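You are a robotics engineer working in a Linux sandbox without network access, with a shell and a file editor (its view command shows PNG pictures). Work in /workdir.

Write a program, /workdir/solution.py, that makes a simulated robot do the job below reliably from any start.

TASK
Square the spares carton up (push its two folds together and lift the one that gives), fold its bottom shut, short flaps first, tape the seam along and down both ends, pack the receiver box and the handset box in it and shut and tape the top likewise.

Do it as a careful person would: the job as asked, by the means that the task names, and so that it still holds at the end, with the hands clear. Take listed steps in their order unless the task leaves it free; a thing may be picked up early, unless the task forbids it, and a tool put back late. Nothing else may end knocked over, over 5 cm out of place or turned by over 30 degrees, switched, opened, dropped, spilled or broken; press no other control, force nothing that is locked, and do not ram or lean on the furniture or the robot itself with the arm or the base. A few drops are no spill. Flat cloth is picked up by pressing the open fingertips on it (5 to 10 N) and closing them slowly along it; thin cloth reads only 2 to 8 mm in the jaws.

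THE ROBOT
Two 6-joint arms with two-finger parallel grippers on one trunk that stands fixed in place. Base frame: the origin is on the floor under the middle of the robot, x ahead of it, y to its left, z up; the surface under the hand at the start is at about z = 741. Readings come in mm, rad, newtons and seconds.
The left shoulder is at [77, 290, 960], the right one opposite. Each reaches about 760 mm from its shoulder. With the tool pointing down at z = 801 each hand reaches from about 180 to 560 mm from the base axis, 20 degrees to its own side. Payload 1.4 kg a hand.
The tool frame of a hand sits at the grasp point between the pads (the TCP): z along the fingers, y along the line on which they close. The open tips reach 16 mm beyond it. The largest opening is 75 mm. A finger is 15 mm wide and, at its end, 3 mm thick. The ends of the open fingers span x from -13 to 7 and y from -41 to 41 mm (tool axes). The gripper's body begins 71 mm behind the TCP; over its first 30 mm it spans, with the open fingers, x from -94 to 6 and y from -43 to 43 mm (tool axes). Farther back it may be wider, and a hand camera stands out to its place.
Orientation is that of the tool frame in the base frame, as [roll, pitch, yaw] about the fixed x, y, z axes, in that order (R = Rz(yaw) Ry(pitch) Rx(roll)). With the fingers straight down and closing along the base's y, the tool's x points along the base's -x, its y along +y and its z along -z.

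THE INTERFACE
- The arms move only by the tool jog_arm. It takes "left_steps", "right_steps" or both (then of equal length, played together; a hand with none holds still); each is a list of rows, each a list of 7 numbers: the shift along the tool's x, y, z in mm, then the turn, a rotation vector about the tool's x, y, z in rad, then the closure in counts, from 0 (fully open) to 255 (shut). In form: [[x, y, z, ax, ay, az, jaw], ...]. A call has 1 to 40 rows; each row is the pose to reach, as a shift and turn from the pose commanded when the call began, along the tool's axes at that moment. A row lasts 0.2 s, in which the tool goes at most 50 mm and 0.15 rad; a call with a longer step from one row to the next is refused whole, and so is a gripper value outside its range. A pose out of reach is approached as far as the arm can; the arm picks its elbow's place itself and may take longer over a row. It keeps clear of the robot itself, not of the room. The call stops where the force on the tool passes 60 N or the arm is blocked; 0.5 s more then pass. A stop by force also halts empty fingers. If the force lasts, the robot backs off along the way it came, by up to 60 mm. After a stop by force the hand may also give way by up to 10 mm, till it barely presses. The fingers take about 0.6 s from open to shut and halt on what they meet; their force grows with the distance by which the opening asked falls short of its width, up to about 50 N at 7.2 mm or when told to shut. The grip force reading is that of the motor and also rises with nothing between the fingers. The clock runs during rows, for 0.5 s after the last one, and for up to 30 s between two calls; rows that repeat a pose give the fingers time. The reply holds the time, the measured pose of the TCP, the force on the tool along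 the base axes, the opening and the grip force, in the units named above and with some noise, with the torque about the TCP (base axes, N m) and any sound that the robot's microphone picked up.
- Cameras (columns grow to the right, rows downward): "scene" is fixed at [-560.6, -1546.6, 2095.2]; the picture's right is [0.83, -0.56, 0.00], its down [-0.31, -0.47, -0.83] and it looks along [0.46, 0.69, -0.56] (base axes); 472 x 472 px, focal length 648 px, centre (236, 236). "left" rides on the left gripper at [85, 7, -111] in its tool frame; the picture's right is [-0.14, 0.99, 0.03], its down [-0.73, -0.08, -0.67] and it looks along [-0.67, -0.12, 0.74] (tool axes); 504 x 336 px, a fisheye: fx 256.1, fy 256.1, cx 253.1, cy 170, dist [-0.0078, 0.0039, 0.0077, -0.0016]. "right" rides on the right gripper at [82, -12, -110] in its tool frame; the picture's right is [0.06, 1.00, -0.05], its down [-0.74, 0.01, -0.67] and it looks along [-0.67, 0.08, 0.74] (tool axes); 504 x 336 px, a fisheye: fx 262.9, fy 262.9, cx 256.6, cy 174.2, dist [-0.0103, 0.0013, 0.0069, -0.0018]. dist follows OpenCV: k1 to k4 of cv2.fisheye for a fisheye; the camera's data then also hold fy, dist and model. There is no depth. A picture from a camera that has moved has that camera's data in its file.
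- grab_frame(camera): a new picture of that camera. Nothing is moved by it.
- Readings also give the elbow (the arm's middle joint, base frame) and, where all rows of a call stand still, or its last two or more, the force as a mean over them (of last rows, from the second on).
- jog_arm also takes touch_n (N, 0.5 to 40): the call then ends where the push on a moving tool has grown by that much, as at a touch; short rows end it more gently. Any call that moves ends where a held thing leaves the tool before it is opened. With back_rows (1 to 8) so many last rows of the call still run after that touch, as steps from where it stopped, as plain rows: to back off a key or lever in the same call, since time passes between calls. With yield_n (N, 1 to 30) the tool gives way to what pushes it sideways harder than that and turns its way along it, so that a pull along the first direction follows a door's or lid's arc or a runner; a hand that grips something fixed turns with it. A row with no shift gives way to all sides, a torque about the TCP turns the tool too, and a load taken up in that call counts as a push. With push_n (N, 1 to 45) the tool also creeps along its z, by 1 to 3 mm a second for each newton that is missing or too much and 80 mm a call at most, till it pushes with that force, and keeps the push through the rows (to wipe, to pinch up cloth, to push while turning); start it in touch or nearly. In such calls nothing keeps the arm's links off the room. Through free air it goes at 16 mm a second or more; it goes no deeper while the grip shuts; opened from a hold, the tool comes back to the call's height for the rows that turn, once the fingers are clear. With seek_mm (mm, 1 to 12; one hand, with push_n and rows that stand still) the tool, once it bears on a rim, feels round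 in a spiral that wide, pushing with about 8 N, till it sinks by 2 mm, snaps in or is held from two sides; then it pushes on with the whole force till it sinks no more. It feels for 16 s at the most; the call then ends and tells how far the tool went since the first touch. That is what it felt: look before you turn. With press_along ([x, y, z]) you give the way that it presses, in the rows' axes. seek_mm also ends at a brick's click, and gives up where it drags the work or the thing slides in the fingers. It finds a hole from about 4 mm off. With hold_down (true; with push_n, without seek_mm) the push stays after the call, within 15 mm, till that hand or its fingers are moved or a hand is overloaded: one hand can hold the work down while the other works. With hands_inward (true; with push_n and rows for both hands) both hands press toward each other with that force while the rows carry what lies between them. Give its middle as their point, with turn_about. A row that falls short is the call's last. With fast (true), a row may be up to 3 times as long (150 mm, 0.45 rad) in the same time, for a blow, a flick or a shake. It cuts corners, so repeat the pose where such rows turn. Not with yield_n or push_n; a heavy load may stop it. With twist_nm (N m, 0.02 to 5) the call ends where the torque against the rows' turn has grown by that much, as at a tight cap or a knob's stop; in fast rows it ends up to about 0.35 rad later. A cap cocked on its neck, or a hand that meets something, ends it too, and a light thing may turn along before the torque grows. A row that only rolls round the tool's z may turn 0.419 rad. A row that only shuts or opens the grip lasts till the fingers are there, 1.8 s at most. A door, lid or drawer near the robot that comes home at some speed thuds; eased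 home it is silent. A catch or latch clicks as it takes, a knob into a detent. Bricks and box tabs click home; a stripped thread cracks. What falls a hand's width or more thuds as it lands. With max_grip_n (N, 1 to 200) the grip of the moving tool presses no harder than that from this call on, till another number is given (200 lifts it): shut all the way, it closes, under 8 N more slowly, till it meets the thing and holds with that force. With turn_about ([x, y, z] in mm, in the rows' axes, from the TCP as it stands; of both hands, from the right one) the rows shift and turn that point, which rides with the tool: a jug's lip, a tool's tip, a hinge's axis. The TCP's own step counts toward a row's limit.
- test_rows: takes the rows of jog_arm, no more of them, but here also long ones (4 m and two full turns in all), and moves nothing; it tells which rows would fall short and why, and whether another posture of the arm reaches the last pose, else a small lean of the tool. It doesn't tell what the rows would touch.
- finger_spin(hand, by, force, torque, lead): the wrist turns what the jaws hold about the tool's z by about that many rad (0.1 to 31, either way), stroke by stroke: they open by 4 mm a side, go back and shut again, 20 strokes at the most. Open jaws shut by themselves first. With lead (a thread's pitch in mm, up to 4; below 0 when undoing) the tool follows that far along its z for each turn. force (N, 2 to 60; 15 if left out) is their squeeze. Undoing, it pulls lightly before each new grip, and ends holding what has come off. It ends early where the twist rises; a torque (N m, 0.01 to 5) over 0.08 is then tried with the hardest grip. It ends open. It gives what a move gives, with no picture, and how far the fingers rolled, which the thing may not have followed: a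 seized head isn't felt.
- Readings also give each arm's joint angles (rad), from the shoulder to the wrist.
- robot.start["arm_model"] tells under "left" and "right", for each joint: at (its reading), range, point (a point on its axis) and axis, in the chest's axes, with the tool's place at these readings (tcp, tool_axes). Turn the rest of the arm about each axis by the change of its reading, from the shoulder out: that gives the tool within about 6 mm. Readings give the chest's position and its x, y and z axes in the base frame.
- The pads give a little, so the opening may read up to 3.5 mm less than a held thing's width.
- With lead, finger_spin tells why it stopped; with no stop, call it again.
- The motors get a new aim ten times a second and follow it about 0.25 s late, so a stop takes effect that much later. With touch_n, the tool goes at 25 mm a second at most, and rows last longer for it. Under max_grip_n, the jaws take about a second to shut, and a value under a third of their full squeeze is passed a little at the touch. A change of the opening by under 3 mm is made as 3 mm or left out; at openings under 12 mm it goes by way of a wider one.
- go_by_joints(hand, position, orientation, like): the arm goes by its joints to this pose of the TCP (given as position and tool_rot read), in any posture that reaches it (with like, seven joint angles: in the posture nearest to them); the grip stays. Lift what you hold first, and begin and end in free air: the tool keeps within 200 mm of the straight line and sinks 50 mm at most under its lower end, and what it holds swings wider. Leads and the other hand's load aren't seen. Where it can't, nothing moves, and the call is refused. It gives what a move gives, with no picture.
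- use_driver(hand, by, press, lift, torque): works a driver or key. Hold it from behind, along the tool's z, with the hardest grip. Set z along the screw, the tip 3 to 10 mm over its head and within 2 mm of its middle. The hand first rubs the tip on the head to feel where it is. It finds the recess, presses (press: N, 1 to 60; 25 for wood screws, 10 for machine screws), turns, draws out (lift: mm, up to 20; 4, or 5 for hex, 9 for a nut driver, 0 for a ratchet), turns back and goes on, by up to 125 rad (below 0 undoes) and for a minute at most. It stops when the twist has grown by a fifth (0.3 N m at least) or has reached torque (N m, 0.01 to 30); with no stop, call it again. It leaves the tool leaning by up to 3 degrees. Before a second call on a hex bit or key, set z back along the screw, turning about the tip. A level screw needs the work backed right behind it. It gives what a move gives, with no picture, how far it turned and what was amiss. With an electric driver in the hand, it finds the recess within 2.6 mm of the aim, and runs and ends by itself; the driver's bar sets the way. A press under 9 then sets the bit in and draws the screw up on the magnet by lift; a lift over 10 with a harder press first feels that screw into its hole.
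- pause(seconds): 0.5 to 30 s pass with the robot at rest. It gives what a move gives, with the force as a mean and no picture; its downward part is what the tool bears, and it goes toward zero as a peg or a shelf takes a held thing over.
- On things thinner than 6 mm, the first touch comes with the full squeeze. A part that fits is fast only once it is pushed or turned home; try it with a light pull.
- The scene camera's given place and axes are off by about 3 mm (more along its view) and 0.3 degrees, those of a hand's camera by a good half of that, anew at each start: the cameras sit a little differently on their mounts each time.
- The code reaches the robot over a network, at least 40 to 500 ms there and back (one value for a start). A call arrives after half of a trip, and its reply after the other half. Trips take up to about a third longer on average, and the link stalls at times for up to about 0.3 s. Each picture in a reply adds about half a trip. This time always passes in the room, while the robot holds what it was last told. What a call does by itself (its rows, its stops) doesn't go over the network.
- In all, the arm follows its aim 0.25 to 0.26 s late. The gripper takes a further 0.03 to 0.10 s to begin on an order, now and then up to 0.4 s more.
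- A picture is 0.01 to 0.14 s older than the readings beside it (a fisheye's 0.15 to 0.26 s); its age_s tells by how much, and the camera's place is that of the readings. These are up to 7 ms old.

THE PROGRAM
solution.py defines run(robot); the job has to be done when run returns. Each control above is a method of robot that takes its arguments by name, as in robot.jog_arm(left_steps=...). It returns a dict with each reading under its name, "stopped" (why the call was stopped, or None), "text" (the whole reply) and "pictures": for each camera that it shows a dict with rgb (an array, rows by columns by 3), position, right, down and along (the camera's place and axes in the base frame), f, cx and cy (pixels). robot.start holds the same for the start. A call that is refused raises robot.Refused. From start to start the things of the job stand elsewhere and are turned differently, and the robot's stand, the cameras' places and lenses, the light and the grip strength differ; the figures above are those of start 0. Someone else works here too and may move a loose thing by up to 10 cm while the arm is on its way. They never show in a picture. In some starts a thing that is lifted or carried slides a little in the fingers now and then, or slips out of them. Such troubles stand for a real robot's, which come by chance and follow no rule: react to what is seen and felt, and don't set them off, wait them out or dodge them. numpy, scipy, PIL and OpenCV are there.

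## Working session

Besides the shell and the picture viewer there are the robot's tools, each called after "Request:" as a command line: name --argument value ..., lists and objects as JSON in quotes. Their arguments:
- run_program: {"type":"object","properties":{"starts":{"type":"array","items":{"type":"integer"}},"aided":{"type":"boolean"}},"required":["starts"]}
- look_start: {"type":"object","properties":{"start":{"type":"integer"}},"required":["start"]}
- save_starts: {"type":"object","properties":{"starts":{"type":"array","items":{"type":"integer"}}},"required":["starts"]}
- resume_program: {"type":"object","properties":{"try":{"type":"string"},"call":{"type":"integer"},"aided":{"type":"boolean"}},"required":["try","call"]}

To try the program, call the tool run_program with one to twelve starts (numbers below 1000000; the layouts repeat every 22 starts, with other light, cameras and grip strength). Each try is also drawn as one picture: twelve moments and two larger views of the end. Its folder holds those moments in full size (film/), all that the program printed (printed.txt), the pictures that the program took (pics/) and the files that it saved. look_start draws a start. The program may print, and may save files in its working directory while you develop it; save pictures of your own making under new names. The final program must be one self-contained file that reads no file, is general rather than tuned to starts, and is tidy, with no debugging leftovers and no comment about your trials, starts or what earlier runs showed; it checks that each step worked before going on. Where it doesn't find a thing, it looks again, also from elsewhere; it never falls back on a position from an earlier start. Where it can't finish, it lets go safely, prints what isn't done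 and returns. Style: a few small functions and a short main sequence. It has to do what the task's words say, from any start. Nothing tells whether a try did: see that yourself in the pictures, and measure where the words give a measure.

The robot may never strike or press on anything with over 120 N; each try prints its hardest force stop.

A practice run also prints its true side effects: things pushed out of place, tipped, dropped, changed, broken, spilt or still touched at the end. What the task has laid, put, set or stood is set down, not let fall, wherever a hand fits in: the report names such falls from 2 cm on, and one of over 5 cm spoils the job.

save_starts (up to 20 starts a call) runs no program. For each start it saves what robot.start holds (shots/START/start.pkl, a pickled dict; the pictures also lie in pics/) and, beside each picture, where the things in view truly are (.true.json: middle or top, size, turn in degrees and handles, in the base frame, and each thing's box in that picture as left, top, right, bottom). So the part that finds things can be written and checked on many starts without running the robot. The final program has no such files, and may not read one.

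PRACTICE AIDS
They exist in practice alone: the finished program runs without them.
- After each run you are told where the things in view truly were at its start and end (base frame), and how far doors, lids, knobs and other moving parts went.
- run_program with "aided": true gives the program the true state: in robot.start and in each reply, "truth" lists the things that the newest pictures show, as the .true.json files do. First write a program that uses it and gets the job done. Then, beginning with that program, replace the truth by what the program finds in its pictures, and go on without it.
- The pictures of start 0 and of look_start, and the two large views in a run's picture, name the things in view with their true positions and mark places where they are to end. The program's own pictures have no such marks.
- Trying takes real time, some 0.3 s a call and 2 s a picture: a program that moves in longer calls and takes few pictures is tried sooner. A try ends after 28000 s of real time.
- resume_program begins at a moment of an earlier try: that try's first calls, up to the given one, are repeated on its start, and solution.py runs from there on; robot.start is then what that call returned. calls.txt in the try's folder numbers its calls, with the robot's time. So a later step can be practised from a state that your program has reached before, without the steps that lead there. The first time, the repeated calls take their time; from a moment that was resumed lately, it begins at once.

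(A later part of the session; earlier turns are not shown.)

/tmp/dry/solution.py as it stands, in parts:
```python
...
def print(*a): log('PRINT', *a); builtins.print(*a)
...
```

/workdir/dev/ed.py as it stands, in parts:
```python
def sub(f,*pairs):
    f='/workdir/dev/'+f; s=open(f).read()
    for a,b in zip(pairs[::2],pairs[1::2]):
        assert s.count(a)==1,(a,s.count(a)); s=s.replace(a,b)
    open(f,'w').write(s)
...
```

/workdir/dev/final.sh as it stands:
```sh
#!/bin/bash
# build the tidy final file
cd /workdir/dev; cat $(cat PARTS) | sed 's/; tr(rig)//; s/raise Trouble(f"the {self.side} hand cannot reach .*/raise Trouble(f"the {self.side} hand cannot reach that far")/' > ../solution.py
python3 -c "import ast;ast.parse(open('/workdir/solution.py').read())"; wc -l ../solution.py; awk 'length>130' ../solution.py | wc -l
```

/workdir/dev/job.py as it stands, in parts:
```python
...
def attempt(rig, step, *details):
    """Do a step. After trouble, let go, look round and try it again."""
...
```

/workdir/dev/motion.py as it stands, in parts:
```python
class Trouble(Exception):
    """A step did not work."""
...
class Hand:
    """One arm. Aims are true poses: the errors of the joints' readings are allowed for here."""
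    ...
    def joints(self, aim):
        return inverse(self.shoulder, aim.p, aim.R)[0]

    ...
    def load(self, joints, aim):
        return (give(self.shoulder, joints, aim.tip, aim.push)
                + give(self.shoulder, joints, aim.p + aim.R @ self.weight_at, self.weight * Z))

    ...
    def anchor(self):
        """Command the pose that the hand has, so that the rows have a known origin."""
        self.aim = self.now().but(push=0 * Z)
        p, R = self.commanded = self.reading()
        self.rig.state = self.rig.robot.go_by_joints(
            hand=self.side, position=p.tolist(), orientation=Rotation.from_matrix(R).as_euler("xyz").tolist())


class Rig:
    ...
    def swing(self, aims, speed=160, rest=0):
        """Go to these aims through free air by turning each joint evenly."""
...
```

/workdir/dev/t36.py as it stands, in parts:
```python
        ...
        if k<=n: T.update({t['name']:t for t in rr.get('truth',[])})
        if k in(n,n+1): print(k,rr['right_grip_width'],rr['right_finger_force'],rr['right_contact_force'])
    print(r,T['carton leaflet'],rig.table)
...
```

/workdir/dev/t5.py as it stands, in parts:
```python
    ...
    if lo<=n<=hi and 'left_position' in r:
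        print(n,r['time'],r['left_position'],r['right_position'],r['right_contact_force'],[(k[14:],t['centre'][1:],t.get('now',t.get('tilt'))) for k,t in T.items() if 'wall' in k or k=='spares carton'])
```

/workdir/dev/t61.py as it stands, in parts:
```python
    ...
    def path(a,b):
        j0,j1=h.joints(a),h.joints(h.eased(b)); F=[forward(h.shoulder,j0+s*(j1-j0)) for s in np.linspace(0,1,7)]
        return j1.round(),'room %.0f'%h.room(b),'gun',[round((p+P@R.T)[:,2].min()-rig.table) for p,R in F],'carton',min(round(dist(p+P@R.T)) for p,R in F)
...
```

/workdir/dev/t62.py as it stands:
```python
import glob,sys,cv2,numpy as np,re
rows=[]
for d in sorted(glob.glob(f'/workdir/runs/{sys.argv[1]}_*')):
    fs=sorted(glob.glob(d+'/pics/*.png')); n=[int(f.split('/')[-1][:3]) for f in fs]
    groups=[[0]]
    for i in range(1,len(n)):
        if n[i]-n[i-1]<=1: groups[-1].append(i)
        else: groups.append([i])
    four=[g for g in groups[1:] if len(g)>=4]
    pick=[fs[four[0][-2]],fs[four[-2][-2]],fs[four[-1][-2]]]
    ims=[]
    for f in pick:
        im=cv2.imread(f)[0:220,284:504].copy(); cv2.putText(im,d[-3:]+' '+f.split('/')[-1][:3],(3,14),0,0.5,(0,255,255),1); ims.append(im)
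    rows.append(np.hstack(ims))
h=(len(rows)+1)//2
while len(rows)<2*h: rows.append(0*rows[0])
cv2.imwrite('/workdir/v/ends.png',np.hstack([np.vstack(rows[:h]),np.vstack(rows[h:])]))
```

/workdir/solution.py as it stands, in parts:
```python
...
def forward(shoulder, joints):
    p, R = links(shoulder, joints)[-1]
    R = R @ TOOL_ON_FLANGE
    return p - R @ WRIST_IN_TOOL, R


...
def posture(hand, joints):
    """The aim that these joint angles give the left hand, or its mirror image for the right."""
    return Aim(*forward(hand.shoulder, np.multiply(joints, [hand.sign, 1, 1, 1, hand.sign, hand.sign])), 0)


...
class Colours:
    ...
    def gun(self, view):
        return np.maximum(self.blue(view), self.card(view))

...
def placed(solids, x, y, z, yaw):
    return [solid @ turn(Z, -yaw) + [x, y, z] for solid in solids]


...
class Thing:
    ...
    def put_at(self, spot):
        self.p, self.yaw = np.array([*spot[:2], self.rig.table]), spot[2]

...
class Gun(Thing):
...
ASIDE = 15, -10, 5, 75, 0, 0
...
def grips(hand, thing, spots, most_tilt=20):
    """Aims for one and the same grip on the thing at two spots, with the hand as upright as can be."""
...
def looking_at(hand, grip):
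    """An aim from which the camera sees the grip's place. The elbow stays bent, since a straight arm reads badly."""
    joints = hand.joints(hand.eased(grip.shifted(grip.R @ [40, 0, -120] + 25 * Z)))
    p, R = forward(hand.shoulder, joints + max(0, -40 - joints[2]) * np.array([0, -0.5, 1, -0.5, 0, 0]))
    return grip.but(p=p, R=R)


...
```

View /workdir/v/ends.png

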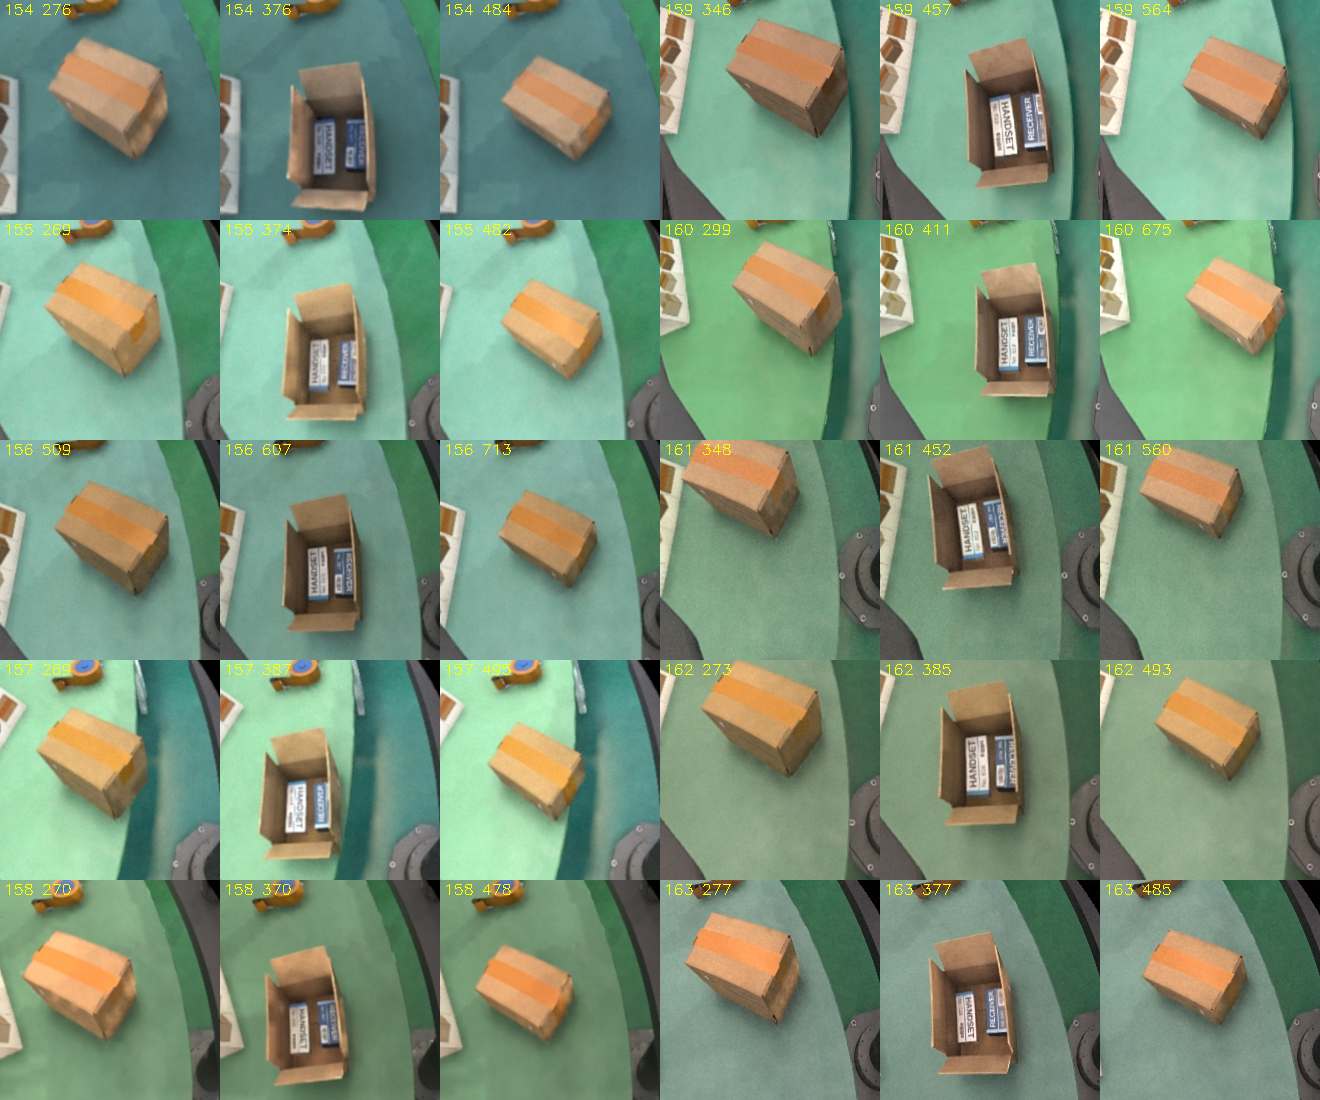

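```bash
cd /workdir/dev && mkdir -p bak4 && cp $(cat PARTS) bak4/ && grep -h "STOP\|stopped" ../runs/11[0-3]_*/log.txt ../runs/10[5-8]_*/log.txt | grep -v "^PRINT\|^WHERE" | cut -c1-260 | sort | uniq -c | sort -rn | head -12; grep -n "a move was stopped" -B6 -A2 motion.py; grep -n "def tidy_up" -A4 job.py; cat ed.py; sed -n 1,30p dry.py
```

```text
      1 #799 put 1808 R [ 456. -589.  829.] e [48 42 39] w0 f [-9 -2 -3] TEXT heard: thud | stopped in row 28 (right hand): the held thing left the tool; the commanded pose is now the measured one
      1 #57 carry 122 L [341. 117. 823.] e [1 0 5] w20 f [ 0  0 -3] TEXT stopped in row 4 (left hand): the held thing left the tool; the commanded pose is now the measured one
      1 #495 lay_tape 1256 L [409. -49. 932.] e [ 42  91 124] w45 f [ 28   1 -29] R [ 578. -174.  887.] e [-79 -40  77] w0 f [ 31  36 -29] TEXT stopped in row 18 (right hand): the held thing left the tool; the commanded pose is now the measured one
      1 #433 put 1258 R [ 539. -477.  838.] e [ -5 -29  13] w0 f [ 0  2 -3] TEXT stopped in row 10 (right hand): the held thing left the tool; the commanded pose is now the measured one
      1 #429 put 1175 R [ 457. -594.  755.] e [ 7 -2 36] w0 f [  4   1 -11] TEXT stopped in row 4 (right hand): the held thing left the tool; the commanded pose is now the measured one
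      1 #409 put 1117 R [ 457. -596.  755.] e [16 -2 40] w0 f [  1   0 -11] TEXT stopped in row 5 (right hand): the held thing left the tool; the commanded pose is now the measured one
      1 #397 lay_tape 1138 L [419. -55. 932.] e [ 51  96 135] w41 f [ 31   2 -31] R [ 587. -181.  887.] e [-83 -38  96] w0 f [ 34  40 -35] TEXT heard: thud | stopped in row 16 (right hand): the held thing left the tool; the commanded pose is now the measured one
      1 #382 lay_in 964 L [423. 436. 978.] e [  0  -1 -58] w18 f [-8 -4 26] TEXT stopped in row 8 (left hand): the held thing left the tool; the commanded pose is now the measured one
      1 #372 lay_in 900 L [420. 432. 969.] e [   2   -2 -101] w33 f [-13  -6  46] TEXT stopped in row 6 (left hand): the held thing left the tool; the commanded pose is now the measured one
      1 #366 put 1029 R [ 467. -608.  841.] e [159 355 304] w0 f [-48 -13 -23] TEXT heard: thud | stopped in row 4 (right hand): the held thing left the tool; the commanded pose is now the measured one
      1 #334 lay_in 867 L [450. 229. 975.] e [  1  -1 -91] w32 f [-13   3  41] TEXT stopped in row 7 (left hand): the held thing left the tool; the commanded pose is now the measured one
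      1 #316 lay_in 830 L [419. 443. 982.] e [   2    1 -114] w18 f [-15  -7  54] TEXT stopped in row 5 (left hand): the held thing left the tool; the commanded pose is now the measured one
151-            rows = {hand.side + "_steps": hand.rows(aims[first:first + 40]) for hand, aims in tracks.items()}
152-            self.state = self.robot.jog_arm(**rows, **options)
153-            self.heard += self.state["text"].partition("heard:")[2].partition("\n")[0]
154-            if self.state["stopped"] or "short" in self.state["text"]:
155-                for hand in self.hands:
156-                    hand.anchor()
157:                raise Trouble("a move was stopped")
158-
159-    def move(self, paths, speed=100, rest=0):
476:def tidy_up(rig):
477-    attempt(rig, move_gun, rig.gun.home)
478-
479-
480-JOB = {"making room": make_room,
def sub(f,*pairs):
    f='/workdir/dev/'+f; s=open(f).read()
    for a,b in zip(pairs[::2],pairs[1::2]):
        assert s.count(a)==1,(a,s.count(a)); s=s.replace(a,b)
    open(f,'w').write(s)
def between(f,a,b,new):
    f='/workdir/dev/'+f; s=open(f).read(); assert s.count(a)==1,(a,s.count(a)); i=s.index(a); j=s.index(b,i+1) if b else len(s)
    open(f,'w').write(s[:i]+new+s[j:])
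"""dry.py [run call]: run solution.py on a fake robot to catch unreachable poses"""
import sys,pickle,glob,os,numpy as np
sys.path.insert(0,'/workdir/dev'); os.makedirs('/tmp/dry',exist_ok=True); os.chdir('/tmp/dry')
T={}; last=None
if len(sys.argv)<3:
    from cam import start,truth
    last=start(18); T=truth(18)
else:
  d=glob.glob(f'/workdir/runs/{sys.argv[1]}*')[0]; n=int(sys.argv[2])
  for k,name,r,p in pickle.load(open(d+'/rec.pkl','rb')):
    if k<=n:
        T.update({t['name']:t for t in r.get('truth',[])})
        if 'left_position' in r: last=r
for a in sys.argv[3:]: exec(a)
last=dict(last,truth=list(T.values()),text='',stopped=None)
last["pictures"]=__import__("cam").start(18)["pictures"]
class Fake:
    start=last; Refused=RuntimeError
    def __getattr__(s,n): return lambda **k:last
g={'__name__':'sol'}; exec(compile(open('/workdir/solution.py').read(),'/workdir/solution.py','exec'),g); g["calibrate"]=lambda *a:None; g["DRY"]=True; H=g['Hand']; H.joints_now=lambda s:s.joints(s.aim); H.anchor=lambda s:None; H.width=lambda s:s.aim.width if hasattr(s,'aim') else 75
import traceback; from tapek import arm,dist,plate,POLE,GUN
TR=[]; _play=g['Rig'].play
def play(s,tracks,**options):
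    who=[f'{f.name}:{f.line[:50]}' for f in traceback.extract_stack() if f.name not in('play','move','swing')][-1]
    for i in range(0,len(next(iter(tracks.values()))),2): TR.append((who,[tracks[h][::-1][i] if h in tracks else h.aim for h in s.hands],s.table,s.right.weight>3))
    _play(s,tracks,**options)
_e=H.eased; EZ={}
def eased(s,a,room=4):
    b=_e(s,a,room); d=np.degrees(np.linalg.norm(g['rotvec'](a.R.T@b.R)))
    if d>1: who=s.side+[f' {f.name}:{f.line[:50]}' for f in traceback.extract_stack() if f.name not in('eased','move','swing')][-1]; EZ[who]=max(EZ.get(who,0),round(d))
```

```bash
cd /workdir/dev && python3 - <<'E'
from ed import *
sub('motion.py','''            if self.state["stopped"] or "short" in self.state["text"]:
                for hand in self.hands:
                    hand.anchor()
                raise Trouble("a move was stopped")''','''            stop = self.state["stopped"]
            if stop or "short" in self.state["text"]:
                for hand in self.hands:
                    hand.anchor()
                raise Trouble(stop or "a move fell short")''')
sub('job.py','''    attempt(rig, move_gun, rig.gun.home)
''','''    attempt(rig, move_gun, rig.gun.home)
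    rig.swing({hand: posture(hand, ASIDE) for hand in rig.hands})
''')
E
./final.sh; python3 - <<'E'
import pickle,glob,numpy as np,types,sys
for d in glob.glob('/workdir/runs/113_*')+glob.glob('/workdir/runs/11[0-2]_*'):
    try: rec=pickle.load(open(d+'/rec.pkl','rb'))
    except Exception as e: continue
    for k,name,r,p in rec:
        if r.get('stopped'): print(d[-12:],k,repr(r['stopped']))
sys.path.insert(0,'/workdir'); sys.dont_write_bytecode=True
import solution as S
rig=types.SimpleNamespace(state={'right_tool_rot':[3.14,0,3.14],'right_position':[260,-460,990],'right_grip_width':75},table=741)
h=S.Hand(rig,'right'); rig.gun=g=S.Gun(rig)
for home in [(560,-631,49),(518,-531,52),(523,-564,6),(646,-397,20),(459,-598,51),(639,-666,77),(635,-659,-18),(628,-452,-26),(471,-513,58)]:
    g.put_at(np.array(home,float))
    for tilt in (20,68):
        a=S.grips(h,g,(g.spot,g.spot),tilt)[1]
        if not a: continue
        l=S.looking_at(h,a); j0,j1=h.joints(l),h.joints(S.posture(h,S.ASIDE)); out=[]
        pts=np.vstack(S.placed(g.solids+g.rest,*g.p,g.yaw))
        for s in np.linspace(0,1,9):
            p,R=S.forward(h.shoulder,j0+s*(j1-j0)); P=p+np.array([[0,41,16],[0,-41,16],[85,0,-111],[-110,0,-150]])@R.T
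            out.append((int(P[:,2].min()-741),int(np.linalg.norm(P[:,None]-pts,axis=2).min()),int(P[:,0].max())))
        print(home,tilt,out); break
E
```

```text
1452 ../solution.py
0
/113_start93 289 'stopped in row 3 (right hand): the held thing left the tool; the commanded pose is now the measured one'
113_start144 57 'stopped in row 4 (left hand): the held thing left the tool; the commanded pose is now the measured one'
113_start146 409 'stopped in row 5 (right hand): the held thing left the tool; the commanded pose is now the measured one'
(560, -631, 49) 20 [(124, 114, 500), (160, 131, 493), (192, 161, 485), (222, 193, 479), (247, 225, 465), (268, 260, 445), (285, 298, 420), (297, 337, 389), (304, 375, 355)]
(518, -531, 52) 20 [(136, 110, 486), (171, 137, 489), (201, 160, 486), (228, 188, 476), (251, 213, 461), (270, 239, 441), (285, 264, 416), (296, 290, 387), (304, 315, 355)]
(523, -564, 6) 20 [(146, 114, 496), (177, 140, 493), (205, 167, 485), (230, 194, 472), (252, 222, 455), (270, 249, 434), (285, 275, 410), (296, 300, 384), (304, 322, 355)]
(646, -397, 20) 20 [(135, 98, 579), (168, 123, 561), (199, 153, 539), (226, 183, 513), (249, 214, 485), (269, 245, 455), (285, 275, 423), (296, 304, 389), (304, 332, 355)]
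(459, -598, 51) 20 [(137, 110, 429), (171, 127, 445), (201, 150, 452), (228, 178, 453), (251, 204, 445), (270, 228, 431), (285, 253, 411), (296, 280, 385), (304, 306, 355)]
(639, -666, 77) 68 [(70, 105, 575), (104, 84, 579), (140, 101, 570), (176, 146, 549), (210, 192, 515), (241, 241, 471), (267, 300, 433), (289, 364, 398), (304, 429, 355)]
(635, -659, -18) 20 [(104, 66, 502), (136, 90, 498), (166, 124, 488), (194, 164, 473), (221, 207, 452), (246, 251, 434), (268, 295, 412), (287, 339, 385), (304, 381, 355)]
(628, -452, -26) 20 [(135, 98, 551), (164, 121, 533), (191, 147, 512), (216, 174, 489), (239, 203, 465), (259, 231, 439), (277, 259, 412), (292, 286, 384), (304, 312, 355)]
(471, -513, 58) 20 [(144, 113, 465), (177, 136, 471), (206, 157, 471), (232, 181, 465), (254, 205, 453), (272, 227, 435), (286, 246, 413), (296, 265, 386), (304, 284, 355)]
```

```bash
cd /workdir && cp solution.py dev/final_v4.py
```

```text
(no output)
```

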